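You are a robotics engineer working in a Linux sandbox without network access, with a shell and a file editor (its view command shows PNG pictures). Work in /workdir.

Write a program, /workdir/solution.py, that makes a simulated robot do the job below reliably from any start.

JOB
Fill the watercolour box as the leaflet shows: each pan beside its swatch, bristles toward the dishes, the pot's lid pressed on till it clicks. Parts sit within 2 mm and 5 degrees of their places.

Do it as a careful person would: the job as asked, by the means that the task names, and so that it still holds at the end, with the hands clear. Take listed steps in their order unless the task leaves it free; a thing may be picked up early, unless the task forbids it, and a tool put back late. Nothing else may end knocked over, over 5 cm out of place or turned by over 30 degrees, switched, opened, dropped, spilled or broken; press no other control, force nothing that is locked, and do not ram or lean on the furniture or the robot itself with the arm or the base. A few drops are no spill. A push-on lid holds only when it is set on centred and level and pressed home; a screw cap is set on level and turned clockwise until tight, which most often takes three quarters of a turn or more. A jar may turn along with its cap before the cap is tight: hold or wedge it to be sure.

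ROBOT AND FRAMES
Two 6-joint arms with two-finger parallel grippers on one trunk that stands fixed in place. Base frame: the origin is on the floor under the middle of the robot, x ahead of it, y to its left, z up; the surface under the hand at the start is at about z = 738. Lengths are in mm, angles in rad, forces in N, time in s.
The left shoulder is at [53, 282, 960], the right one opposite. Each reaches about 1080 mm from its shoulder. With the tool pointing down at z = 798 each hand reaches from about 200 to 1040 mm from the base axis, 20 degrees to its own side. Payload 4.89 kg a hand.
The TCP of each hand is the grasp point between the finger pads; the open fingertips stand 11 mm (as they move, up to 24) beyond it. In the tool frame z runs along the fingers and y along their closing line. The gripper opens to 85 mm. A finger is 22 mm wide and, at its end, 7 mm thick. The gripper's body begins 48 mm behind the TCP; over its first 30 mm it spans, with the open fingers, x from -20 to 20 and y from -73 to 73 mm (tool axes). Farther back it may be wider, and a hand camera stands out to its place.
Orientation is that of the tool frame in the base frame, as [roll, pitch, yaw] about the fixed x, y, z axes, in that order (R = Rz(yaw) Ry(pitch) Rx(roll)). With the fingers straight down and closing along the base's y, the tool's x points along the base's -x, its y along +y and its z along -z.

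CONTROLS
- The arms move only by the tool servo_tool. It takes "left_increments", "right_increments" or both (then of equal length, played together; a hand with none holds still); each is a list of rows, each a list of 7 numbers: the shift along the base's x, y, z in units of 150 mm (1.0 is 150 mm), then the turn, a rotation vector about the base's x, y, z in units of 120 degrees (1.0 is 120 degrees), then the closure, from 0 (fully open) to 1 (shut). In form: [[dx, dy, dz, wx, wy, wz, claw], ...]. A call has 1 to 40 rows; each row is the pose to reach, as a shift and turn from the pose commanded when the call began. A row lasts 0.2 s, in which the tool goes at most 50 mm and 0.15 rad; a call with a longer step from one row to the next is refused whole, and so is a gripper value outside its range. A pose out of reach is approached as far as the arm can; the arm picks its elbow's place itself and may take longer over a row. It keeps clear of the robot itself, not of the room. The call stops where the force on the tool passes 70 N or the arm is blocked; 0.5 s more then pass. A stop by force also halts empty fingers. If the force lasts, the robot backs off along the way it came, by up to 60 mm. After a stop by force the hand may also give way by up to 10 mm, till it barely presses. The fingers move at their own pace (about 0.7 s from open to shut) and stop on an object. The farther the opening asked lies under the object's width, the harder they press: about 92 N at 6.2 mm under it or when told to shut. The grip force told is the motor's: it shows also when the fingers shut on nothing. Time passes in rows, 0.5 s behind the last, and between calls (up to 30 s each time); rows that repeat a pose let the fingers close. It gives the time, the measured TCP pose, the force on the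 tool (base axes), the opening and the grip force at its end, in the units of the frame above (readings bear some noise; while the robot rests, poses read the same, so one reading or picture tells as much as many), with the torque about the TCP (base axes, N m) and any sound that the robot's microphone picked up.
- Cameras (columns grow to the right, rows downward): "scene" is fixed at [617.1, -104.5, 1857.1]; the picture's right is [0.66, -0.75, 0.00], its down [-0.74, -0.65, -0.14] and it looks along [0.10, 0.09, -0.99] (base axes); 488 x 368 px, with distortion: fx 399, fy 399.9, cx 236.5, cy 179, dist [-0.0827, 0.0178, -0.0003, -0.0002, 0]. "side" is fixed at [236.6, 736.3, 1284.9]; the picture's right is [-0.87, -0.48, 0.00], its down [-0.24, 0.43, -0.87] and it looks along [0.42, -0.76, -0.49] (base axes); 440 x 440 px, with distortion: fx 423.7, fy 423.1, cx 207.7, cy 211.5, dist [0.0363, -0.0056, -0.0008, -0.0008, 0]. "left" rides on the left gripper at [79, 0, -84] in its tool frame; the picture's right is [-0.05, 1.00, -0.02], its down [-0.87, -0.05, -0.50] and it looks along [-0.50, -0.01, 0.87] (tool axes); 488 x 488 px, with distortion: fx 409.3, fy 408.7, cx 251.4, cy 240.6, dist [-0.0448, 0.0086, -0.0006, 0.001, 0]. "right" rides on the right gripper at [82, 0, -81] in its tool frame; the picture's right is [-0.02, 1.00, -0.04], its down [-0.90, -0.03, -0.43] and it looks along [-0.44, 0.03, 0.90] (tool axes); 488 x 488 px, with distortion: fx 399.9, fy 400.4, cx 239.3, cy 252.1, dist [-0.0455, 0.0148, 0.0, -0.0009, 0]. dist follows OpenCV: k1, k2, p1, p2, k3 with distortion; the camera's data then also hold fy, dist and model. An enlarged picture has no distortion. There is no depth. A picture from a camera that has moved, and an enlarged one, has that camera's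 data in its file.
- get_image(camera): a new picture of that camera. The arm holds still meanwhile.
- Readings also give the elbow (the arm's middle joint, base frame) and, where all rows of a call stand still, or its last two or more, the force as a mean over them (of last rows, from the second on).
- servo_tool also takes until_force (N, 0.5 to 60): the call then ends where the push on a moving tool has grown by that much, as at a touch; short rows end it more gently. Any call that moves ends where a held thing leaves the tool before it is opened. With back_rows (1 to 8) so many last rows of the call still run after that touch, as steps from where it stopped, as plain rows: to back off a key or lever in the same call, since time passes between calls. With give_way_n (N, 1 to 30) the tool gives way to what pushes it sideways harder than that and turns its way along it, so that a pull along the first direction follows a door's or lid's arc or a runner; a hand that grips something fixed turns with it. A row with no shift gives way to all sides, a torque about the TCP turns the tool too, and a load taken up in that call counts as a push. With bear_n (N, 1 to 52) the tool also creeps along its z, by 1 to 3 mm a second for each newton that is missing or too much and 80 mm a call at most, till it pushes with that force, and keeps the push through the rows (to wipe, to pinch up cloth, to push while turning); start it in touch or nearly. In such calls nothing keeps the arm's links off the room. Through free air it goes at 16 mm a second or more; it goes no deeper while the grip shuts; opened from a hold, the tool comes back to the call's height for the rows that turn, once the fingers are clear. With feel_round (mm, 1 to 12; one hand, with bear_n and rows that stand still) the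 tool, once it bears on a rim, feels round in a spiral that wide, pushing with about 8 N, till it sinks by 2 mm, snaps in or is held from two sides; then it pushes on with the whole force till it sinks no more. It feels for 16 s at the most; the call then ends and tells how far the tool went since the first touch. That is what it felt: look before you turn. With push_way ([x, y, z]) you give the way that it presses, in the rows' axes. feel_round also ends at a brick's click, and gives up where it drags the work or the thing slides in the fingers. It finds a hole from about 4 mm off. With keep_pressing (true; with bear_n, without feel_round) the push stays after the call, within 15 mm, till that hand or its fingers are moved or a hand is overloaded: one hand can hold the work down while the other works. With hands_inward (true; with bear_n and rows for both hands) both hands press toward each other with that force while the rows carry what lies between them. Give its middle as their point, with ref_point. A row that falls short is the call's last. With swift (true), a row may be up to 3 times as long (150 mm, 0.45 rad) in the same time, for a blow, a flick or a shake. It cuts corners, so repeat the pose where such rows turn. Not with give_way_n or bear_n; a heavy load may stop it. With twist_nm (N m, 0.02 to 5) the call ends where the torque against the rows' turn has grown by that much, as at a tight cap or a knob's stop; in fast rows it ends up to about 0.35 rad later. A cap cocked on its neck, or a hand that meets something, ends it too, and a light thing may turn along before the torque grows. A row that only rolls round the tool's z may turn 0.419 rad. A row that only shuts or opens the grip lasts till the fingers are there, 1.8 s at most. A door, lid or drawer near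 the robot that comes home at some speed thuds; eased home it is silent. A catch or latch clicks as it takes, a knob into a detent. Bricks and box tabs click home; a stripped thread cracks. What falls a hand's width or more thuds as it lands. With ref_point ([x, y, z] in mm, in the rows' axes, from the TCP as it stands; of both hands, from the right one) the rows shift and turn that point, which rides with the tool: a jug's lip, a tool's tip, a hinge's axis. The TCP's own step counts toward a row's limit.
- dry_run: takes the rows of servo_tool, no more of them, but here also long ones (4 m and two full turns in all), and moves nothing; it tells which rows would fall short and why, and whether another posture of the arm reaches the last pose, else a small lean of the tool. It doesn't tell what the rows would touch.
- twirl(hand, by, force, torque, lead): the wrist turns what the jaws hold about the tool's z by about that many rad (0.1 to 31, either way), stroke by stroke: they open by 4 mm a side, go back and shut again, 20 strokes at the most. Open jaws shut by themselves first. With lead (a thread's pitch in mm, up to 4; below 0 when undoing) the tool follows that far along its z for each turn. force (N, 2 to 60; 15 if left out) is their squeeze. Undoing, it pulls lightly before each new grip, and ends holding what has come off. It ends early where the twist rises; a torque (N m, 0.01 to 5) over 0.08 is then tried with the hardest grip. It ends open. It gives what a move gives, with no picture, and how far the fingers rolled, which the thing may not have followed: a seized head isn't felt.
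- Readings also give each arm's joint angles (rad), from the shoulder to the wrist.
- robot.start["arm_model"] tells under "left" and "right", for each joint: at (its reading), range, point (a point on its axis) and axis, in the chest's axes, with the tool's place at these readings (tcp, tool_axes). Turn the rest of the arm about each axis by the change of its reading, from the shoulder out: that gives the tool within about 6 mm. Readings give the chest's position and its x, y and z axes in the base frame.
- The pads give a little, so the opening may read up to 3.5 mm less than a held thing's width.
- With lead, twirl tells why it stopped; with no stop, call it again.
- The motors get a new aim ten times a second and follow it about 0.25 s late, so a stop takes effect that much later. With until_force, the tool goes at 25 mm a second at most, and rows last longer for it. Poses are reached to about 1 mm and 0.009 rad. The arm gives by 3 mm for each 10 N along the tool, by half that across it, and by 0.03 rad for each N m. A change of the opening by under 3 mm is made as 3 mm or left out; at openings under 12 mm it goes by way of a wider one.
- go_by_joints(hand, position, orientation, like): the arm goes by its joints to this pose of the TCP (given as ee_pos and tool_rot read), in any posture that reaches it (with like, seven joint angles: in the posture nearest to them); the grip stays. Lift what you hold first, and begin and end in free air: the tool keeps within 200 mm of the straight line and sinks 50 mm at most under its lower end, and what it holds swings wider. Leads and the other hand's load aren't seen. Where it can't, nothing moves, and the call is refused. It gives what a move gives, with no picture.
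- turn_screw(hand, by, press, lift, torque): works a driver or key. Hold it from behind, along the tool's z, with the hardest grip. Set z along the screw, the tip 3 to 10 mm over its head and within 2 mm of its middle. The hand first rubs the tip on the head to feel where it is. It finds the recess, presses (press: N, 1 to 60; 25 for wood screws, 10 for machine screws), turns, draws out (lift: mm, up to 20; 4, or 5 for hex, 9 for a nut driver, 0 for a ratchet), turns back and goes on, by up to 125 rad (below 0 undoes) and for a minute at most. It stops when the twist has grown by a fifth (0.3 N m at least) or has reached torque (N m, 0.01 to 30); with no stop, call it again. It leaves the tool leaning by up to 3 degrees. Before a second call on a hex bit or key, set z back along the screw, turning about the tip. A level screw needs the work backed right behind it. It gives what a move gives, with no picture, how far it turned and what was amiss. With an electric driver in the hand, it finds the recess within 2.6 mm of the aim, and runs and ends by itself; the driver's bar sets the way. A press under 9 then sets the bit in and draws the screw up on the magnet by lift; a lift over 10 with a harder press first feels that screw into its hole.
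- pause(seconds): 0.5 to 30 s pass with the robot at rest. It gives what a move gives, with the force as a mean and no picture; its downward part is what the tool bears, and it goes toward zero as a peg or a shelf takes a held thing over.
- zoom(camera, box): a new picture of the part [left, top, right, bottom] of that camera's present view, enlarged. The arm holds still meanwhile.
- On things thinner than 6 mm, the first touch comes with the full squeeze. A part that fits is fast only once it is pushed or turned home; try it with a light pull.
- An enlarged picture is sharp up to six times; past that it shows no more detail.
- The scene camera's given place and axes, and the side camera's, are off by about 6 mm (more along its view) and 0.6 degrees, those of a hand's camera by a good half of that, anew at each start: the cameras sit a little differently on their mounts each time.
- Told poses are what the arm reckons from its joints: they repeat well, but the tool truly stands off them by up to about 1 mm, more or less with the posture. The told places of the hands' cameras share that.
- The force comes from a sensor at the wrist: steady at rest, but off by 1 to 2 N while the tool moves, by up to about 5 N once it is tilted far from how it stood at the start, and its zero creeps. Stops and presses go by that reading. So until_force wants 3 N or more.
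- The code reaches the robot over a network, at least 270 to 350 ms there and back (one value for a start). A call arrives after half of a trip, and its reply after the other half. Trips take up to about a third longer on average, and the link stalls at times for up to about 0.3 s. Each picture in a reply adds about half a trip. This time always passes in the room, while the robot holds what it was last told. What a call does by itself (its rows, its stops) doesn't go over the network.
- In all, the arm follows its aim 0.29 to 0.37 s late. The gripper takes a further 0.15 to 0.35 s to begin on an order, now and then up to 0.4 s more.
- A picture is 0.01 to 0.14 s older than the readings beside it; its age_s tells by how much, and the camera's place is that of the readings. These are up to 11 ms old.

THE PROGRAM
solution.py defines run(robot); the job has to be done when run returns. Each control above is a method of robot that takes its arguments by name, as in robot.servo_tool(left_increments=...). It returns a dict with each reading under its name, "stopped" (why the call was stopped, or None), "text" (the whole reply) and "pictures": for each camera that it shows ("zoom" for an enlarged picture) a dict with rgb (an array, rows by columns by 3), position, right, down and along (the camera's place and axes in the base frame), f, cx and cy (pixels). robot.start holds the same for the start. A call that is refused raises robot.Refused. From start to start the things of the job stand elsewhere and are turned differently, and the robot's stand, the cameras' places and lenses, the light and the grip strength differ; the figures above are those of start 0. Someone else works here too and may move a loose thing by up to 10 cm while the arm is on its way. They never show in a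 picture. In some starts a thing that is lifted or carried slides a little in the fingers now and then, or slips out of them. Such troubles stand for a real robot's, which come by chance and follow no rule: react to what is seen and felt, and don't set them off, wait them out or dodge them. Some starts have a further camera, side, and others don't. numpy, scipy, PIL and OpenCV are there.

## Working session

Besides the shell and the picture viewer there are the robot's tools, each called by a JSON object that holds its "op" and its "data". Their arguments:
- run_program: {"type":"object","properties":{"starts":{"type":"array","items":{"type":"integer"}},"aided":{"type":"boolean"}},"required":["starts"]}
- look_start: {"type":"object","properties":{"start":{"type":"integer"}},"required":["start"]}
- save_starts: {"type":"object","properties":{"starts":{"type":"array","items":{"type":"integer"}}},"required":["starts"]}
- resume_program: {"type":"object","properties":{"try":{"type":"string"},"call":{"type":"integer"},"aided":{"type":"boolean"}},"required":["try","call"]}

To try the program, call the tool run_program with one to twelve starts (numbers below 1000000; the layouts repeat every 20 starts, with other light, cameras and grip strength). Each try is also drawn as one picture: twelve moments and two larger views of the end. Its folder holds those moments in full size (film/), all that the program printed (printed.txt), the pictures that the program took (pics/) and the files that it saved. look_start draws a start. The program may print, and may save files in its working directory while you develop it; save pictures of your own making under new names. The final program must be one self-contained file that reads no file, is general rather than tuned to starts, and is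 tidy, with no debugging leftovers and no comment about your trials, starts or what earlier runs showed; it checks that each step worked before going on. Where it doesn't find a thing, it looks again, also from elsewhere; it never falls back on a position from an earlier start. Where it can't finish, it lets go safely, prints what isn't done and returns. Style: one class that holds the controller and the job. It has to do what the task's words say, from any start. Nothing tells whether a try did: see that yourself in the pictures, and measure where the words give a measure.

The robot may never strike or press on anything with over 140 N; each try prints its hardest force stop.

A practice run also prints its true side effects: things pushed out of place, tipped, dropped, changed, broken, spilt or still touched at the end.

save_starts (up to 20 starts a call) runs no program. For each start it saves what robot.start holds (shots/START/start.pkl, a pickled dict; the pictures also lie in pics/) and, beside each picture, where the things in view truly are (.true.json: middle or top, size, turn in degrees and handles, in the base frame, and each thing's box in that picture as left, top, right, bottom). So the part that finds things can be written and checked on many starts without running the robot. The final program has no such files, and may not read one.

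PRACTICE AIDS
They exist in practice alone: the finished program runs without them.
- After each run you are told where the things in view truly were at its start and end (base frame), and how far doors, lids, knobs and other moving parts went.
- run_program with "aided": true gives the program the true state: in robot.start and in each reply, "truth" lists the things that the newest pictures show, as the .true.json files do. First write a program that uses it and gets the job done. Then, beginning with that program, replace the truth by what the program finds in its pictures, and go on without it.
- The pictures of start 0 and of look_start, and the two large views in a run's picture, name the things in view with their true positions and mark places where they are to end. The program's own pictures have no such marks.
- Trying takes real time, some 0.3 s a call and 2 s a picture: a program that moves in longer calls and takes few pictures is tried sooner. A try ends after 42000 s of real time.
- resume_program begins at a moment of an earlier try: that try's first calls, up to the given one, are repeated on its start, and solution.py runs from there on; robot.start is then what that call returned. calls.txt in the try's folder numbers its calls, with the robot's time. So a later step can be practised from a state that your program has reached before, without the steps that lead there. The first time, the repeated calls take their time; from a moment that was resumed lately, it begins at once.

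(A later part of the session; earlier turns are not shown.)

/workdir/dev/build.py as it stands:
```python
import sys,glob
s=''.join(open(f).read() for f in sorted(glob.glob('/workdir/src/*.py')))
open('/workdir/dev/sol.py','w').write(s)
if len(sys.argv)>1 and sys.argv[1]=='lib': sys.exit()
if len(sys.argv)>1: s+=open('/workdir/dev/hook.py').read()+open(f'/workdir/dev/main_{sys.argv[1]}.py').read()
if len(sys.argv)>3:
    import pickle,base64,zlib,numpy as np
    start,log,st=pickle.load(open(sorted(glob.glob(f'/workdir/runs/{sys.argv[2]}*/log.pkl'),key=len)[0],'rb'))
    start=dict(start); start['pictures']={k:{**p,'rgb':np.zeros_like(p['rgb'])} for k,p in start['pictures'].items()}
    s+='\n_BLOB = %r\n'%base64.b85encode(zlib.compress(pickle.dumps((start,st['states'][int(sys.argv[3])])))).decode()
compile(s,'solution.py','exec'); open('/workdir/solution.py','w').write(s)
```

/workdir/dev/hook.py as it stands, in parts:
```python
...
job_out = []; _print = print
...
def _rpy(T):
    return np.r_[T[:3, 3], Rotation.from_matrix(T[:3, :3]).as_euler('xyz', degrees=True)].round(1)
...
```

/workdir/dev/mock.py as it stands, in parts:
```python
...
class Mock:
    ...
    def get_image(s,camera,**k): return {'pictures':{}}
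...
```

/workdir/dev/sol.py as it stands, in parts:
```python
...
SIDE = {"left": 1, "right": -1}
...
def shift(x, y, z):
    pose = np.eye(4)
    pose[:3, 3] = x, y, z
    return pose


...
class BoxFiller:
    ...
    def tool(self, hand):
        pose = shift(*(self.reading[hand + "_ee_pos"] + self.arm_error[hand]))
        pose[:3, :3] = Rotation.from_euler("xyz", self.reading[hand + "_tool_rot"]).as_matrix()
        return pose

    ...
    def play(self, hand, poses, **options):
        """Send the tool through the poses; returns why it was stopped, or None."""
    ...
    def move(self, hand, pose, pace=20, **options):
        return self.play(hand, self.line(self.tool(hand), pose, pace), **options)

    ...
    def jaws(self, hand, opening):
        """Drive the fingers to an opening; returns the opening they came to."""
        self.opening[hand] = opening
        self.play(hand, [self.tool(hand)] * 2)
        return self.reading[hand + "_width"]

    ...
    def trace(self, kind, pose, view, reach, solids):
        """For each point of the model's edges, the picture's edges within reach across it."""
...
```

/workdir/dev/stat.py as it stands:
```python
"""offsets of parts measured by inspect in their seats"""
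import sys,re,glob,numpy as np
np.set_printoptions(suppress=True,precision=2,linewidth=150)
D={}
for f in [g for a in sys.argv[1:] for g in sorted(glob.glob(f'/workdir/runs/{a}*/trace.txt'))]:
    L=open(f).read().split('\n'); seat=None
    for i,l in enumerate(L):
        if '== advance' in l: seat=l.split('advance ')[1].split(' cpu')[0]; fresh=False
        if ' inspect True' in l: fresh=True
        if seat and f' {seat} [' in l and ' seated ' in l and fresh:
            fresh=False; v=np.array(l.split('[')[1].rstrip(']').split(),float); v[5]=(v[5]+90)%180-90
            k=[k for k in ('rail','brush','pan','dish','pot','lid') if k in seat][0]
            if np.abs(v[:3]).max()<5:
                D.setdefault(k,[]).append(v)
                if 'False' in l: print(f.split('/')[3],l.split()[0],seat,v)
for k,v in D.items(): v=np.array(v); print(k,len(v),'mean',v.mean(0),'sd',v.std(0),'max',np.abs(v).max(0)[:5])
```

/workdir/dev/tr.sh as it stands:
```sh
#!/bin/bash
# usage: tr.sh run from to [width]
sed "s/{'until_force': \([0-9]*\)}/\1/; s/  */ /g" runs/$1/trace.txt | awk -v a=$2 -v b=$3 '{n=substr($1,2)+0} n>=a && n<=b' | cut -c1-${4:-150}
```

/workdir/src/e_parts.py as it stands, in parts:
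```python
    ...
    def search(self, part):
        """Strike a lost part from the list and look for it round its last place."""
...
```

```bash
cd /workdir && python dev/stat.py 017 | cut -c1-150; for r in 100 108 110 117 34; do echo == $r; grep -n "advance pot" runs/017_start$r/trace.txt | head -1; awk '/advance pot/{f=1} /advance lid/{f=0} f' runs/017_start$r/trace.txt | sed "s/{'until_force': \([0-9]*\)}/\1/; s/  */ /g" | grep -E "pick (l|r)|check_load|move \w+ 8|seated True pot|seated False pot" | awk '!/check_load/ || ++n%2==1' | cut -c1-140; done
```

```text
017_start107 #173 near rail [ 0.6 -2.2  4.9  0.1  0.1  6.1]
rail 25 mean [ 0.12 -0.38 -0.08  0.01  0.1   0.2 ] sd [0.38 0.49 1.04 0.08 0.23 1.21] max [0.7 2.2 4.9 0.2 1. ]
brush 24 mean [ 0.01 -0.27  0.32  0.01  0.   -0.03] sd [0.33 0.39 0.34 0.1  0.   0.15] max [0.7 1.  1.2 0.3 0. ]
pan 144 mean [ 0.12  0.04 -0.11 -0.02  0.1   0.03] sd [0.44 0.46 0.31 0.3  0.42 0.32] max [1.1 1.1 1.2 1.3 1.4]
dish 24 mean [-0.07 -0.04 -0.05  0.   -0.68  3.01] sd [ 0.35  0.28  0.36  0.    0.97 41.18] max [0.7 0.7 0.9 0.  3.9]
pot 12 mean [ -0.27  -0.01  -0.68   0.    -0.69 -20.96] sd [ 0.33  0.2   0.36  0.    1.31 41.75] max [0.8 0.4 1.1 0.  5. ]
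lid 23 mean [ 0.2   0.05 -0.52  0.   -0.81 25.12] sd [ 0.45  0.38  0.69  0.    0.45 17.95] max [1.  0.9 2.  0.  1.7]
== 100
504:#529 t=1068 == advance pot cpu 211
#534 t=1078 pick left pot cost 0.0 w 38.5 open 47.5 [ 578.3 369.5 779.7 -180. -0.4 -171. ] -> [ 755.7 -144.9 800.2 180. 0. 149.7]
#543 t=1095 fit check_load pot 1 sup 0.49 n 135 moved [ 0.1 -0.5 -0.1 -0.2 -0.5 0. ]
#546 t=1101 move left 8 stopped left [ 0.3 -0.4 -8.7] F [-0.7, 1.0, 2.0] []
#548 t=1102 fit check_load pot 1 sup 0.75 n 135 moved [-0. -0. -0. 0.1 -0. -0. ]
#553 t=1110 move left 8 stopped left [ 0.1 -0.3 -8.7] F [-1.1, 0.4, 1.7] []
#555 t=1112 fit check_load pot 1 sup 0.73 n 133 moved [-0. 0. -0. 0.1 0.1 -0. ]
#557 t=1117 move left 8 free left [-0.5 -0.3 -2.8] F [0.3, 1.9, 4.9] []
#564 t=1134 seated True pot [ -0.6 -0.4 -0.6 0. -0.2 -84.4]
== 108
701:#692 t=1410 == advance pot cpu 153
#697 t=1421 pick left pot cost 0.0 w 38.1 open 47.1 [ 694.5 380.6 780.4 -159.6 -5.3 -170. ] -> [ 789.8 -131.2 797.5 180. 0. 144.2]
#704 t=1436 fit check_load pot 1 sup 0.70 n 134 moved [-0. 0. -0.2 -0.3 -0.2 -0. ]
#709 t=1444 move left 8 stopped left [-0.2 0.1 -6.3] F [0.1, 0.6, 0.2] []
#716 t=1461 seated True pot [ 0.1 -0.2 -1. -0. -0.2 18.7]
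== 110
487:#516 t=1072 == advance pot cpu 111
#521 t=1083 pick left pot cost 2.4 w 39.7 open 48.7 [ 607.9 352.2 783.7 -179.3 12.6 -171.8] -> [ 835.5 -101.4 795. -180. 12. 153.2]
#528 t=1098 fit check_load pot 1 sup 0.52 n 120 moved [ 0.4 -0.2 0. 0.8 1.3 -0. ]
#530 t=1104 move left 8 stopped left [-0.4 -0.1 -8.8] F [1.1, -1.4, 0.7] []
#532 t=1105 fit check_load pot 1 sup 0.72 n 121 moved [ 0. -0. -0. 0.1 -0. 0. ]
#536 t=1112 move left 8 stopped left [-0.4 0.1 -8.8] F [0.5, -2.3, 0.9] []
#538 t=1113 fit check_load pot 1 sup 0.76 n 122 moved [ 0. -0. -0. 0.1 0.1 -0. ]
#542 t=1121 move left 8 free left [-0.8 1. -2.6] F [2.4, -3.4, 3.6] []
#548 t=1131 seated True pot [ -0.8 0.1 -0.7 -0. -0.3 -79.3]
== 117
462:#505 t=1025 == advance pot cpu 116
#510 t=1035 pick left pot cost 0.0 w 38.2 open 47.2 [ 518.8 344.5 789.1 -164.2 -4.2 -163.7] -> [ 720. -160.2 805.9 180. 0. 151.1]
#518 t=1051 fit check_load pot 1 sup 0.72 n 145 moved [ 0.9 -0.4 -0.1 -0.4 -0.4 0. ]
#520 t=1057 move left 8 stopped left [-0.4 0.1 -6.1] F [-0.4, 0.6, 0.1] []
#526 t=1067 seated True pot [ 0.2 -0.1 0.3 0. -5. 151.1]
== 34
510:#556 t=1144 == advance pot cpu 111
#561 t=1155 pick right pot cost 1.0 w 37.4 open 46.4 [ 585.3 282.9 777.9 -179.5 -0.1 -132.4] -> [ 847.4 -154.7 798.4 180. 0. -176.1]
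#569 t=1176 fit check_load pot 1 sup 0.75 n 119 moved [ 0.7 0. -0.1 0.2 -0.9 0. ]
#572 t=1182 move right 8 stopped left [-0.4 -0.2 -6.1] F [-0.3, -0.7, 0.7] []
#578 t=1192 seated True pot [ 0.2 -0. -0.5 -0. -0.4 -124.6]
```

```bash
cd /workdir && cat > dev/main_e4.py <<'EOF'
def _main(j):
    out = job_out[0]; h = max(SIDE, key=lambda s: j.reading[s + '_finger_force']); j.opening[h] = j.reading[h + '_width'] - 4.8
    def tell(tag):
        r = j.robot.get_image(camera=h); r = {**j.reading, 'truth': r['truth']}
        T = [(t['centre'], t['tilt']) for t in r['truth'] if 'dish' in t['name'] or 'rail' in t['name']]
        out.append(f"{tag} t {r['t']} {_rpy(j.tool(h))} F {r[h+'_wrist_force']} M {r[h+'_moment']} w {r[h+'_width']} {T}")
    tell('above')
    z0 = j.tool(h).copy()
    j.play(h, [j.tool(h)] * 2, bear_n=10, feel_round=2)
    out.append(' | '.join(l for l in j.reading['text'].split('\n') if not l.startswith(('left', 'right', 'chest'))) + str([k for k in j.reading if not k.startswith(('left', 'right', 'chest'))]))
    tell('felt')
    j.jaws(h, j.opening[h] + 14)
    tell('open')
    j.move(h, shift(0, 0, 30) @ j.tool(h), 5)
    tell('up')
EOF
python dev/build.py e4 017_start107 499
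```

```text
(no output)
```

{"op": "resume_program", "data": {"try": "017_start107", "call": 512, "aided": true}}

```text
start 107: the program ran to its end; ended at 1048 s after 8 calls; force stops 0; side effects: the hand isn't clear of paintbox dish0; picture: runs/020_start107/film.png
truly, at the start (base frame, mm): pan rail middle [838.0, 322.0, 763.0], turned 13.0 degrees; pan rail middle [723.0, 262.0, 763.0], turned 100.0 degrees; blue paint pan middle [440.0, -230.0, 755.0], turned -89.0 degrees; red paint pan middle [526.0, -323.0, 764.0], turned 78.0 degrees; black paint pan middle [600.0, -236.0, 764.0], turned 28.0 degrees; beige paint pan middle [686.0, -402.0, 764.0], turned -115.0 degrees; yellow paint pan middle [573.0, -404.0, 764.0], turned 164.0 degrees; teal paint pan middle [527.0, -271.0, 764.0], turned 51.0 degrees; pink paint pan middle [505.0, -364.0, 764.0], turned 86.0 degrees; brown paint pan middle [605.0, -352.0, 764.0], turned 50.0 degrees; green paint pan middle [694.0, -277.0, 764.0], turned 18.0 degrees; grey paint pan middle [574.0, -285.0, 764.0], turned -122.0 degrees; orange paint pan middle [661.0, -225.0, 764.0], turned 172.0 degrees; purple paint pan middle [678.0, -339.0, 764.0], turned 52.0 degrees; paint dish middle [783.0, -205.0, 766.0], turned 98.0 degrees; paint dish middle [747.0, -367.0, 766.0], turned 75.0 degrees
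truly, at the end (base frame, mm): pan rail middle [621.0, 3.0, 776.0], turned -94.0 degrees; pan rail middle [713.0, -4.0, 776.0], turned 86.0 degrees; blue paint pan middle [714.0, 10.0, 784.0], turned -95.0 degrees; red paint pan middle [622.0, 17.0, 784.0], turned 86.0 degrees; black paint pan middle [707.0, -73.0, 784.0], turned 86.0 degrees; beige paint pan middle [616.0, -66.0, 784.0], turned -95.0 degrees; yellow paint pan middle [626.0, 72.0, 784.0], turned 86.0 degrees; teal paint pan middle [716.0, 37.0, 784.0], turned 86.0 degrees; pink paint pan middle [620.0, -10.0, 784.0], turned 86.0 degrees; brown paint pan middle [711.0, -18.0, 784.0], turned 85.0 degrees; green paint pan middle [718.0, 64.0, 784.0], turned 86.0 degrees; grey paint pan middle [710.0, -45.0, 784.0], turned -95.0 degrees; orange paint pan middle [624.0, 44.0, 784.0], turned -94.0 degrees; purple paint pan middle [618.0, -38.0, 784.0], turned 86.0 degrees; paint dish middle [656.0, -140.0, 777.0], turned 101.0 degrees; paint dish middle [747.0, -367.0, 766.0], turned 75.0 degrees
up t 1047.6 [ 654.4 -141.6  824.4  180.     0.5 -169.7] F [-0.1, -0.3, 0.6] M [0.04, -0.03 cpu 1 calls 8 t 1047.6
```

```bash
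cd /workdir && cat runs/020_start107/trace.txt | cut -c1-700
```

```text
above t 1024.3 [ 654.8 -140.   801.  -179.9   -0.1 -169.6] F [-0.1, 0.7, -0.3] M [-0.1, -0.03, 0.01] w 43.0 [([620.0, 2.0, 776.0], 0), ([712.0, -5.0, 776.0], 0), ([655.0, -140.0, 780.0], 1), ([747.0, -367.0, 766.0], 0)]
t: 1042.2 | the right tool went since the first touch: [0.5, 0.3, -2.6]['stopped', 'text', 't', 'the right tool went since the first touch', 'truth', 'pictures']
felt t 1042.2 [ 655.4 -139.9  798.4  179.8    0.8 -168.8] F [2.7, 4.5, 7.6] M [-0.01, 0.05, -0.07] w 43.0 [([621.0, 3.0, 776.0], 0), ([713.0, -4.0, 776.0], 0), ([656.0, -140.0, 777.0], 0), ([747.0, -367.0, 766.0], 0)]
#5 t=1045   jaws right 52.2 -> 52.1 0.0 F [0.0, 0.4, -0.2]
open t 1044.8 [ 655.3 -139.8  798.4  179.8    0.8 -168.7] F [0.0, 0.4, -0.2] M [-0.07, 0.01, 0.03] w 52.1 [([621.0, 3.0, 776.0], 0), ([713.0, -4.0, 776.0], 0), ([656.0, -140.0, 777.0], 0), ([747.0, -367.0, 766.0], 0)]
up t 1047.6 [ 654.4 -141.6  824.4  180.     0.5 -169.7] F [-0.1, -0.3, 0.6] M [0.04, -0.03, 0.0] w 52.1 [([621.0, 3.0, 776.0], 0), ([713.0, -4.0, 776.0], 0), ([656.0, -140.0, 777.0], 0), ([747.0, -367.0, 766.0], 0)]
```

```bash
cd /workdir && python - <<'EOF'
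import glob,re,numpy as np
from collections import defaultdict
D=defaultdict(list)
for f in sorted(glob.glob('runs/017*/trace.txt')):
    prev='';
    for l in open(f):
        if ' fit ' in l: prev=l.split(' fit ')[1].split()[0]
        if 'inspect True' in l: prev='I'
        if '== advance' in l: prev='A'
        m=re.search(r'seated True (.*?) \[(.*?)\]',l)
        if m and prev!='A':
            v=np.array(m.group(2).split(),float); k=[w for w in ('rail','brush','pan','dish','pot','lid') if w in m.group(1)][0]
            D[k,prev].append((np.hypot(v[3],v[4]),v[2],np.hypot(v[0],v[1])))
for k,v in sorted(D.items()):
    v=np.unique(np.array(v),axis=0); print(k,len(v),'tilt top',np.sort(v[:,0])[-5:].round(1),'z',v[:,1].min(),np.sort(v[:,1])[-3:],'xy',np.sort(v[:,2])[-3:].round(1))
EOF
cat src/e_parts.py | sed -n 1,250p
```

```text
('brush', 'I') 23 tilt top [0.1 0.1 0.2 0.2 0.3] z -0.1 [0.7 1.1 1.2] xy [0.9 0.9 1. ]
('brush', 'track_box') 24 tilt top [0.3 0.4 0.4 0.5 0.6] z -0.5 [0.4 0.5 0.7] xy [0.8 0.9 0.9]
('dish', 'I') 24 tilt top [0.7 0.7 0.8 3.8 3.9] z -0.5 [0.7 0.7 0.9] xy [0.7 0.7 0.7]
('dish', 'track_box') 23 tilt top [0.8 0.8 1.2 3.7 3.9] z -0.9 [0.2 0.9 1. ] xy [0.8 0.8 0.8]
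('lid', 'I') 23 tilt top [1.3 1.4 1.4 1.6 1.7] z -2.0 [0.3 0.5 0.5] xy [0.9 1.  1. ]
('lid', 'track_box') 12 tilt top [0.4 0.5 0.5 0.6 0.6] z -1.8 [-1.  -0.8 -0.8] xy [1.  1.1 1.1]
('pan', 'I') 142 tilt top [1.1 1.2 1.2 1.3 1.5] z -1.2 [0.5 0.5 0.5] xy [1.2 1.3 1.3]
('pan', 'track_box') 144 tilt top [2.9 3.  3.2 3.4 3.6] z -1.6 [0.6 0.7 1. ] xy [1.4 1.5 1.5]
('pot', 'I') 12 tilt top [0.3 0.4 0.6 0.7 5. ] z -1.1 [-0.5 -0.4  0.3] xy [0.5 0.7 0.8]
('rail', 'I') 24 tilt top [0.2 0.2 0.4 0.4 1. ] z -0.6 [0.1 0.2 0.2] xy [0.8 0.8 0.9]
    # ------------------------------------------------------------------ finding parts

    def missing(self, kind):
        return COUNT[kind] - sum(part.kind == kind for part in self.parts)

    def strike(self, part):
        self.parts = [other for other in self.parts if other is not part]

    def in_box(self, pose):
        x, y, _ = apply(inv(self.box), pose[:3, 3]) / self.scale
        return BOX_SPAN[0][0] < x < BOX_SPAN[1][0] and BOX_SPAN[0][1] < y < BOX_SPAN[1][1]

    def corners(self, kind, pose, margin=0.0):
        return apply(pose, np.array(list(product((-1, 1), repeat=3))) * (self.half(kind) + margin))

    def alike(self, kind, pose, other, tolerance):
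        """Whether a part takes up the same space in two poses."""
        one, two = (np.c_[at[:3, :3] * HALF[kind] @ at[:3, :3].T, at[:3, 3]] for at in (pose, other))
        return norm(one - two) < tolerance

    def doubles(self, part, others):
        """Whether a part's middle lies within another one of its kind."""
        return any((np.abs(apply(inv(other.pose), part.pose[:3, 3])) < self.half(part.kind) + 1.5).all()
                   for other in others if other is not part and other.kind == part.kind)

    def doubted(self, part):
        """Whether a part doubles another, or close looks have kept failing to find it there."""
        return (self.doubles(part, self.parts)
                or sum(self.alike(part.kind, part.pose, pose, 3) for pose in self.decoys) > 1)

    def views_on(self, pose, views):
        """The nearest few views that show a place."""
        point = pose[None, :3, 3]
        seeing = [view for view in views if self.shows(view, point, [self.leaflet()])[0]]
        return sorted(seeing, key=lambda view: norm(view.pose[:3, 3] - point))[:5]

    def paint(self, pose, views, solids):
        """The colour of a pan's paint as a share of its rim's white, or None if out of sight."""
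        inner = np.array(list(product((-9, -3, 3, 9), (-4, 0, 4), [8])))
        rim = np.vstack(self.rectangle((0, 0, 7.5), 14.9, 9.4, 2))
        rims = [rim[:, :3] + np.cross(rim[:, 3:6], [0, 0, 0.4 * out]) for out in range(-2, 3)]
        inner, rims = apply(pose, inner * self.scale), apply(pose, np.multiply(rims, self.scale))
        shares = []
        for view in views:
            colour, seen = self.colour(view, inner, solids), self.shows(view, rims[2], solids)
            facing = unit(view.pose[:3, 3] - pose[:3, 3]) @ pose[:3, 2] > 0.2
            if facing and colour is not None and seen.sum() > 8:
                band = self.sample(view.rgb, self.project(view, rims[:, seen]))
                white = band[band.min(2).argmax(0), np.arange(seen.sum())]
                shares.append(colour / (np.median(white, axis=0) + 1))
        return np.median(shares, axis=0) if shares else None

    def tinted(self, kind, pose, views, solids=()):
        """The share of a small part's upper face or rim that is white, or blue for the lid."""
        if kind in LONG:
            return 1.0
        up, arc = upward(pose), np.linspace(0, 2 * np.pi, 32, endpoint=False)[:, None]
        ring = np.cos(arc) * np.roll(up, 1) + np.sin(arc) * np.roll(up, 2)
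        if kind == "pan":
            ring /= np.abs(ring).max(1, keepdims=True)
        points = apply(pose, (ring * (0.95 if up[2] > 0 else 0.55) + 0.95 * up) * self.half(kind))
        shares = []
        for view in views:
            pixels = np.int32(self.project(view, points[self.shows(view, points, solids)]) + 0.5)
            shares += list(view.tints[pixels[:, 1], pixels[:, 0], int(kind == "lid")])
        return np.mean(shares) if shares else 0.0

    @staticmethod
    def leeway(kind, wide):
        """How far a part may be from a guess, along and about its own axes."""
        lever = np.hypot(np.roll(HALF[kind], 1), np.roll(HALF[kind], 2))
        if wide:
            return [3, 3, 3, *np.minimum(0.25, 7 / lever)]
        return [2, 2, 1.6, *np.minimum([0.025, 0.025, 0.07], 2.6 / lever)]

    def measure(self, kind, guess, views, solids):
        """Refine a part's pose; try it turned over too, and a rail shifted by a cell."""
        def refined(pose):
            result = self.fit(kind, pose, views, CLOSE, solids=solids)
            if kind == "pan":
                result.paint = self.paint(result.pose, views, solids)
            elif kind != "rail":
                result.pose = unspun(result.pose, 1 if kind == "brush" else 2)
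            return result

        found = refined(guess)
        if kind == "pan":
            return min(found, refined(found.pose @ OVER),
                       key=lambda result: 0.85 if result.paint is None else result.paint.min())
        butt = (2 * HALF["brush"][1] - HANDLE_LENGTH) * self.scale
        changes = {"brush": [shift(0, butt, 0) @ turn(0, 0, np.pi)],
                   "rail": [OVER] + [shift(0, way * PITCH * self.scale, 0) for way in (1, 1, -1, -1)]}
        for change in changes.get(kind, [OVER]):
            other = refined(found.pose @ change)
            if all((other.support - luck) * other.count > (found.support - luck) * found.count + 8
                   for luck in ((0.35,) if kind == "brush" else (0.12, 0.5))):
                found = other
        return found

    def sightings(self, kind, views):
        """Where a part of this kind may be, the likeliest first: (pose, the eye that saw it)."""
        _, mat, top = self.levels()
        lyings = [np.eye(4), turn(np.pi / 2, 0, 0), turn(0, np.pi / 2, 0)]
        lyings, hits, distinct = lyings[:{"pan": 3, "pot": 2}.get(kind, 1)], [], []
        for view, lying in product(views, lyings):
            box_in_sight = self.shows(view, self.edges("box", self.box, view.pose[:3, 3])[0]).any()
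            for level in (mat - 5, top + 9)[:1 + box_in_sight]:
                resting = shift(0, 0, level - self.lowest(self.body(kind, lying))) @ lying
                spotted = (self.spot_brushes(level + 12, view) if kind == "brush"
                           else self.spot(kind, resting, view, 2.5 if kind == "rail" else 1.25))
                hits += [(score * self.tinted(kind, pose, [view]), pose, view.pose[:3, 3])
                         for score, pose in spotted[:80] if self.in_box(pose) == (level > top)]
        for score, pose, eye in sorted(hits, key=lambda hit: -hit[0])[:600]:
            if score > 0.15 and not any(self.alike(kind, pose, other, 6) for other, _ in distinct):
                distinct.append((pose, eye))
        return distinct

    def restings(self, kind, pose, eye, wide):
        """The poses along a line of sight in which a part could lie; if wide, tilted ones too."""
        solids, (table, _, top), up = self.obstacles(), self.levels(), upward(pose)
        crest, step = apply(pose, up * self.half(kind)), (2 if wide else 1) * self.scale * 10 / 3
        ray = (crest - eye) / (crest[2] - eye[2])
        for one, two in product((0, 1.4, -1.4) if wide else (0,), repeat=2):
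            tilt = (one * np.roll(up, 1) + two * np.roll(up, 2)) * self.leeway(kind, wide)[3:]
            lying = shift(*crest) @ turn(*pose[:3, :3] @ tilt) @ shift(*-crest) @ pose
            for level in np.arange(table, top + 45, step):
                guess = shift(*ray * (level - self.lowest(self.body(kind, lying)))) @ lying
                sunk, raised = 7 * self.in_box(guess), 9 * (kind == "brush")
                if -sunk - step / 2 < self.gap(self.body(kind, guess), solids) < raised + step / 2:
                    yield guess

    def locate(self, kind, guesses, views, wide, solids):
        """The best fit of a part from these guesses; a wide search goes on from there."""
        for _ in range(3 if wide else 1):
            best = strongest(self.fit(kind, guess, views, self.leeway(kind, wide), guess[:3, :3], solids)
                             for guess in guesses)
            guesses = [best.pose] * 3
        return self.measure(kind, best.pose, views, solids) if best.support > 0.3 else best

    def candidates(self, kind, sightings, views, wide):
        """Parts measured at the best sightings that nothing known accounts for, while any lack."""
        lacking = self.missing(kind)
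        tries, found = 25 + 2 * lacking, []
        for pose, eye in sightings:
            if not tries or not self.missing(kind):
                return
            known = self.parts if wide else self.parts + found
            on_mat = [solid for part in known if not self.in_box(part.pose)
                      for solid in self.body(part.kind, part.pose)]
            if self.hidden(eye, pose[None, :3, 3], on_mat)[0] or any(
                    self.alike(kind, pose, part.pose, 4) for part in known):
                continue
            near, solids = self.views_on(pose, views), self.things()
            guesses = list(self.restings(kind, pose, eye, wide))
            if guesses and len(near) > 1:
                tries -= 1
                part = self.locate(kind, guesses, near, wide, solids)
                if (part.support > 0.4 and part.evidence > 30
                        and self.tinted(kind, part.pose, near, solids) > 0.75):
                    lacking -= not self.doubles(part, self.parts + found)
                    tries = tries if lacking > 0 else min(tries, 5)
                    found.append(part)
                    yield part

    def admit(self, part):
        """List a part if one of its kind is missing and there is room for it."""
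        sunk = shift(0, 0, 5 * self.in_box(part.pose))
        middle = [(pose, np.minimum(half, 50)) for pose, half in self.body(part.kind, part.pose)]
        free = self.gap(middle, self.obstacles(), sunk) > -4.5
        if free and self.missing(part.kind) and not self.doubted(part):
            self.parts.append(part)

    def discover(self, views):
        """List the missing parts that the views show: plain cases first, then the best others."""
        sightings = {kind: self.sightings(kind, views) for kind in COUNT if self.missing(kind)}
        unsure = []
        for wide, kind in product((False, True), sightings):
            for part in self.candidates(kind, sightings[kind], views, wide):
                if part.support > 0.62:
                    self.admit(part)
                else:
                    unsure.append(part)
        for part in sorted(unsure, key=lambda result: -result.evidence):
            self.admit(part)

    def find_stand(self, views):
        """Look for the stand under the brushes, so that the fingers can keep clear of it."""
        fits = []
        for part in self.parts:
            for x, yaw in product((BRUSH_X, -BRUSH_X), (0, np.pi)) if part.kind == "brush" else ():
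                guess = levelled(part.pose) @ shift(x * self.scale, 0, 0) @ turn(0, 0, yaw)
                guess[2, 3] = self.levels()[1]
                fits.append(self.fit("stand", guess, self.views_on(guess, views),
                                     [3, 6, 0.5, 0, 0, 0.05], solids=self.things()))
        if fits and strongest(fits).support > 0.25:
            self.stand = [block(strongest(fits).pose, *span, self.scale) for span in REST_SPANS]

    def sweep(self, stagger=0):
        """Overlapping pictures of the table round the box."""
        views = []
        for hand in sorted(SIDE, key=lambda name: name != self.hand):
            for column, y in enumerate((60, 200, 320, 440)):
                rows = (-280, -170, -60, 50, 160)[:4 if column == 0 else 5]
                for x in rows[::1 if column % 2 else -1]:
                    point = apply(self.mat, [x - stagger, (y + stagger) * SIDE[hand] - 40, -18])
                    views += self.look(hand, point, 290, lean=-6 * DEG)
        return views

    def handy(self, point):
        """The hand that is best placed for a point; the one at work is preferred."""
        return min(SIDE, key=lambda hand: max(780, norm(self.outward(hand, point)))
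                   - 0.3 * SIDE[hand] * point[1] + 130 * (hand != self.hand))

    def search(self, part):
        """Strike a lost part from the list and look for it round its last place."""
        self.strike(part)
        point = np.r_[part.pose[:2, 3], self.levels()[1]]
        hand, views = self.handy(point), []
        for x, y in ((0, 0), (-70, -70), (-70, 70), (60, 70), (60, -70)):
            views += self.look(hand, point + [x, y, 0], 290, lean=-12 * DEG)
        self.take_stock(views)

    def recognise(self, part, views, enough):
        """Measure a part anew if enough of its edges are found; returns the share that was."""
        solids = self.things(but=part)
        found = self.locate(part.kind, [part.pose], views, False, solids)
        if found.support < 0.6:
            rough = self.locate(part.kind, [part.pose], views, True, solids)
            found = rough if rough.support > found.support + 0.08 else found
        if found.support > enough:
            part.pose, part.paint = found.pose, found.paint
        return found.support

    def inspect(self, part):
        """Measure a part from close by; returns whether it is still about where it was."""
        point, long = part.pose[:3, 3], part.kind in LONG
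        hand, views = self.handy(point), []
        for angles in ((0, 0, 20), (0, 0, -20), (0, 28, 0), (60, 0, -10), (-60, 0, 10), (0, -15, 0)):
            views += self.look(hand, point, 240 if long else 175, *np.multiply(angles, DEG),
                               self.corners(part.kind, part.pose, 12) if long else None)
            if len(views) < 2 + long:
                continue
            if self.in_box(part.pose):
                self.track_box(views)
            enough = 0.58 if len(views) == 2 else 0.45
            support = self.recognise(part, views, enough)
            if not 0.3 < support <= enough:
                return support > enough
        return False
```

```bash
cd /workdir && bash dev/tr.sh 017_start100 529 564 130 | grep -v "seated False"; cat src/d_box.py | sed -n '/def track_box/,/^$/p'; sed -n 1,60p dev/off.py
```

```text
#529 t=1068 fit track_box box 2 sup 0.74 n 208 moved [ 0.4 0. -0.3 0. 0. -0. ]
#529 t=1068 fit inspect dish 2 sup 0.85 n 240 moved [-0.6 0.2 0.3 0.3 0.3 0. ]
#529 t=1068 fit inspect dish 2 sup 0.85 n 240 moved [-0. 0. 0. 0. 0.1 0. ]
#529 t=1068 fit inspect dish 2 sup 0.87 n 128 moved [ 0. 0.1 1.1 0.2 -0. -0. ]
#529 t=1068 inspect True dish [ 653.5 -144.6 767.7 -0. -0.2 134.1] None
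#529 t=1068 seated True near dish [ -0.1 -0.2 -0.3 -0. -0.2 134.4]
#529 t=1068 == advance pot cpu 211
#534 t=1078 fit inspect pot 2 sup 0.63 n 327 moved [-1.1 0.6 2. 1.2 0.9 0. ]
#534 t=1078 fit inspect pot 2 sup 0.63 n 328 moved [-0.1 0. 0. 0.1 0.2 -0. ]
#534 t=1078 fit inspect pot 2 sup 0.54 n 215 moved [ 0.1 -0. 0.6 -0. -0.1 0. ]
#534 t=1078 inspect True pot [ 578.2 369.5 758.2 0. -0.4 -171. ] None
#534 t=1078 pick left pot cost 0.0 w 38.5 open 47.5 [ 578.3 369.5 779.7 -180. -0.4 -171. ] -> [ 755.7 -144.9 800.2 180. 0. 149.7]
#536 t=1081 fit pick pot 1 sup 0.68 n 164 moved [-0.9 -0.5 -0.1 -0.1 0. 0. ]
#537 t=1085 move left 7 free left [-0.2 -0.1 1.3] F [-1.1, 1.6, 1.1] []
#539 t=1087 settle [-0. 0.4 -0.6 -0.3 0.1 -0.1]
#540 t=1089 jaws left 33.5 -> 38.8 26.5 F [-0.9, -0.1, 0.6]
#543 t=1095 fit check_load pot 1 sup 0.49 n 135 moved [ 0.1 -0.5 -0.1 -0.2 -0.5 0. ]
#543 t=1095 fit check_load pot 1 sup 0.70 n 136 moved [ 1.7 -1.3 -1.8 -0.8 -1.7 0. ]
#543 t=1095 fit track_box box 1 sup 0.86 n 33 moved [ 0.5 0.7 -0.1 0. 0. -0. ]
#544 t=1097 move left 7 free left [-0.6 -0.4 -0.4] F [-1.0, 0.7, 0.0] []
#545 t=1098 settle [-0.4 0.1 -0.9 0.1 -0.3 -0.1]
#546 t=1101 move left 8 stopped left [ 0.3 -0.4 -8.7] F [-0.7, 1.0, 2.0] []
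#548 t=1102 fit check_load pot 1 sup 0.75 n 135 moved [-0. -0. -0. 0.1 -0. -0. ]
#548 t=1102 fit check_load pot 1 sup 0.74 n 135 moved [-0. -0. -0. 0.1 -0. -0. ]
#548 t=1102 fit track_box box 1 sup 0.85 n 39 moved [ 0.6 0.7 -0.2 0. 0. -0.1]
#549 t=1104 move left 7 free left [-0.6 -0. -0.1] F [-0.6, 1.4, 0.0] []
#552 t=1108 settle [-0.3 0.5 -0.1 0.3 -0.3 -0.1]
#553 t=1110 move left 8 stopped left [ 0.1 -0.3 -8.7] F [-1.1, 0.4, 1.7] []
#555 t=1112 fit check_load pot 1 sup 0.73 n 133 moved [-0. 0. -0. 0.1 0.1 -0. ]
#555 t=1112 fit check_load pot 1 sup 0.73 n 133 moved [-0. 0. 0. 0.1 0.1 -0. ]
#555 t=1112 fit track_box box 1 sup 0.84 n 39 moved [ 0.6 0.9 -0.2 0. 0. -0.1]
#556 t=1114 move left 7 free left [-0. -0.4 -0.5] F [-0.5, 1.2, -0.2] []
#556 t=1114 settle [ 0. 0.4 0.5 -0. 0.1 -0.1]
#557 t=1117 move left 8 free left [-0.5 -0.3 -2.8] F [0.3, 1.9, 4.9] []
#558 t=1119 jaws left 47.5 -> 48.0 0.1 F [-0.7, 1.3, 0.4]
#559 t=1122 == advance pot cpu 212
#564 t=1134 fit track_box box 2 sup 0.72 n 187 moved [ 1.2 0.8 -0.1 0. 0. -0. ]
#564 t=1134 fit inspect pot 2 sup 0.89 n 272 moved [-1.9 -0.6 1. -0.1 0.1 -0. ]
#564 t=1134 fit inspect pot 2 sup 0.89 n 272 moved [-0. -0. 0. -0. 0. -0.]
#564 t=1134 fit inspect pot 2 sup 0.89 n 160 moved [ 0. 0. 0.8 0.1 -0.1 0. ]
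#564 t=1134 inspect True pot [ 756.2 -144.5 778.1 0. -0.2 -84.8] None
#564 t=1134 seated True pot [ -0.6 -0.4 -0.6 0. -0.2 -84.4]
#564 t=1134 == advance lid cpu 212
    def track_box(self, views):
        """Follow the loose box in views that show enough of it; look for it if it is gone."""
        found = self.fit("box", self.box, views, [1.5, 1.5, 0.5, 0, 0, 0.006], solids=self.bodies())
        if found.count >= 45 and found.support > 0.36:
            self.move_box(found.pose)
        elif found.count >= 45:
            self.move_box(self.find_box())
            raise RuntimeError("the box had to be looked for again")

"""offline helpers: load a run's log, rebuild a job, draw overlays"""
import sys, pickle, importlib, subprocess, cv2, numpy as np, json, glob, time
sys.path.insert(0,'/workdir/dev')
subprocess.run([sys.executable,'/workdir/dev/build.py','lib'],check=True)
import sol
from sol import *
from mont import mont
np.set_printoptions(suppress=True, precision=2, linewidth=170)
def dec(q):
    q=dict(q); q['pictures']={c:{**p,'rgb':cv2.imdecode(p['rgb'],1)} for c,p in q.get('pictures',{}).items()}
    return q
class Fake:
    class Refused(Exception): pass
    def __init__(s,start,log): s.start=start; s.log=log; s.i=0
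    def __getattr__(s,name):
        def call(**k):
            n,kk,q=s.log[s.i]; s.i+=1
            assert n==name,(n,name,s.i)
            return dec(q)
        return call
def load(run,state=True):
    f=sorted(glob.glob(f'/workdir/runs/{run}*/log.pkl'),key=len)[0]
    start,log,st=pickle.load(open(f,'rb'))
    j=BoxFiller(Fake(start,log))
    if state: j.__dict__.update(st)
    return j,log
def views_of(j,log):
    """(call number, view) for every hand picture, with the job's present calibration"""
    out=[]; keep=j.reading; j.reading=j.robot.start
    for i,(n,k,q) in enumerate(log):
        if 'left_ee_pos' in q: j.reading=q
        if n in('get_image','zoom') and k['camera'] in SIDE:
            v=j.make_view(list(dec(q)['pictures'].values())[0],k['camera']); v.call=i+1; v.zoom=n=='zoom'; v.reading=j.reading; v.tool=j.tool(k['camera']); out.append(v)
    j.reading=keep
    return out
def draw(j,view,things,up=2,solids=(),crop=None):
    im=cv2.resize(view.rgb[...,::-1],None,fx=up,fy=up,interpolation=cv2.INTER_CUBIC); allp=[]
    for t in things:
        kind,pose=t[:2]; col=t[2] if len(t)>2 else (0,255,0)
        p,_,_=j.edges(kind,pose,view.pose[:3,3]); s=j.shows(view,p,solids)
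        px=(j.project(view,p[s])+.5)*up-.5; allp+=list(px)
        for u,v in px: cv2.circle(im,(int(u*16),int(v*16)),12,col,-1,cv2.LINE_AA,4)
    if crop and allp:
        c=(np.min(allp,0)+np.max(allp,0))/2; im=cv2.getRectSubPix(im,(crop,crop),tuple(np.round(c)+.5))
    return im
def drawsolids(j,view,solids,im,up=1,col=(0,255,255)):
    for pose,half in solids:
        c=apply(pose,np.array(list(product((-1,1),repeat=3)))*half); px=(j.project(view,c)+.5)*up-.5
        for a in range(8):
            for b in (1,2,4):
                if not a&b: cv2.line(im,tuple(px[a].astype(int)),tuple(px[a|b].astype(int)),col,1)
    return im
def rpy(T): return np.r_[T[:3,3],Rotation.from_matrix(T[:3,:3]).as_euler('xyz',degrees=True)]
def drawfit(j,view,kind,pose,size=300,solids=(),pad=1.25):
    """crop round a thing; green = matched edge point, red = unmatched, with the offset to the nearest edge"""
    tr=j.trace(kind,pose,view,1.5,solids)
    if tr is None: return np.zeros((size,size,3),np.uint8)
    c=(tr.pixels.min(0)+tr.pixels.max(0))/2; up=size/(np.ptp(tr.pixels,axis=0).max()*pad)
    M=np.array([[up,0,size/2-c[0]*up],[0,up,size/2-c[1]*up]]); im=cv2.warpAffine(view.rgb[...,::-1],M,(size,size),flags=cv2.INTER_CUBIC)
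    votes=tr.strength*np.exp(-.5*(tr.offsets/tr.blur[:,None])**2); m=votes.max(1)
```

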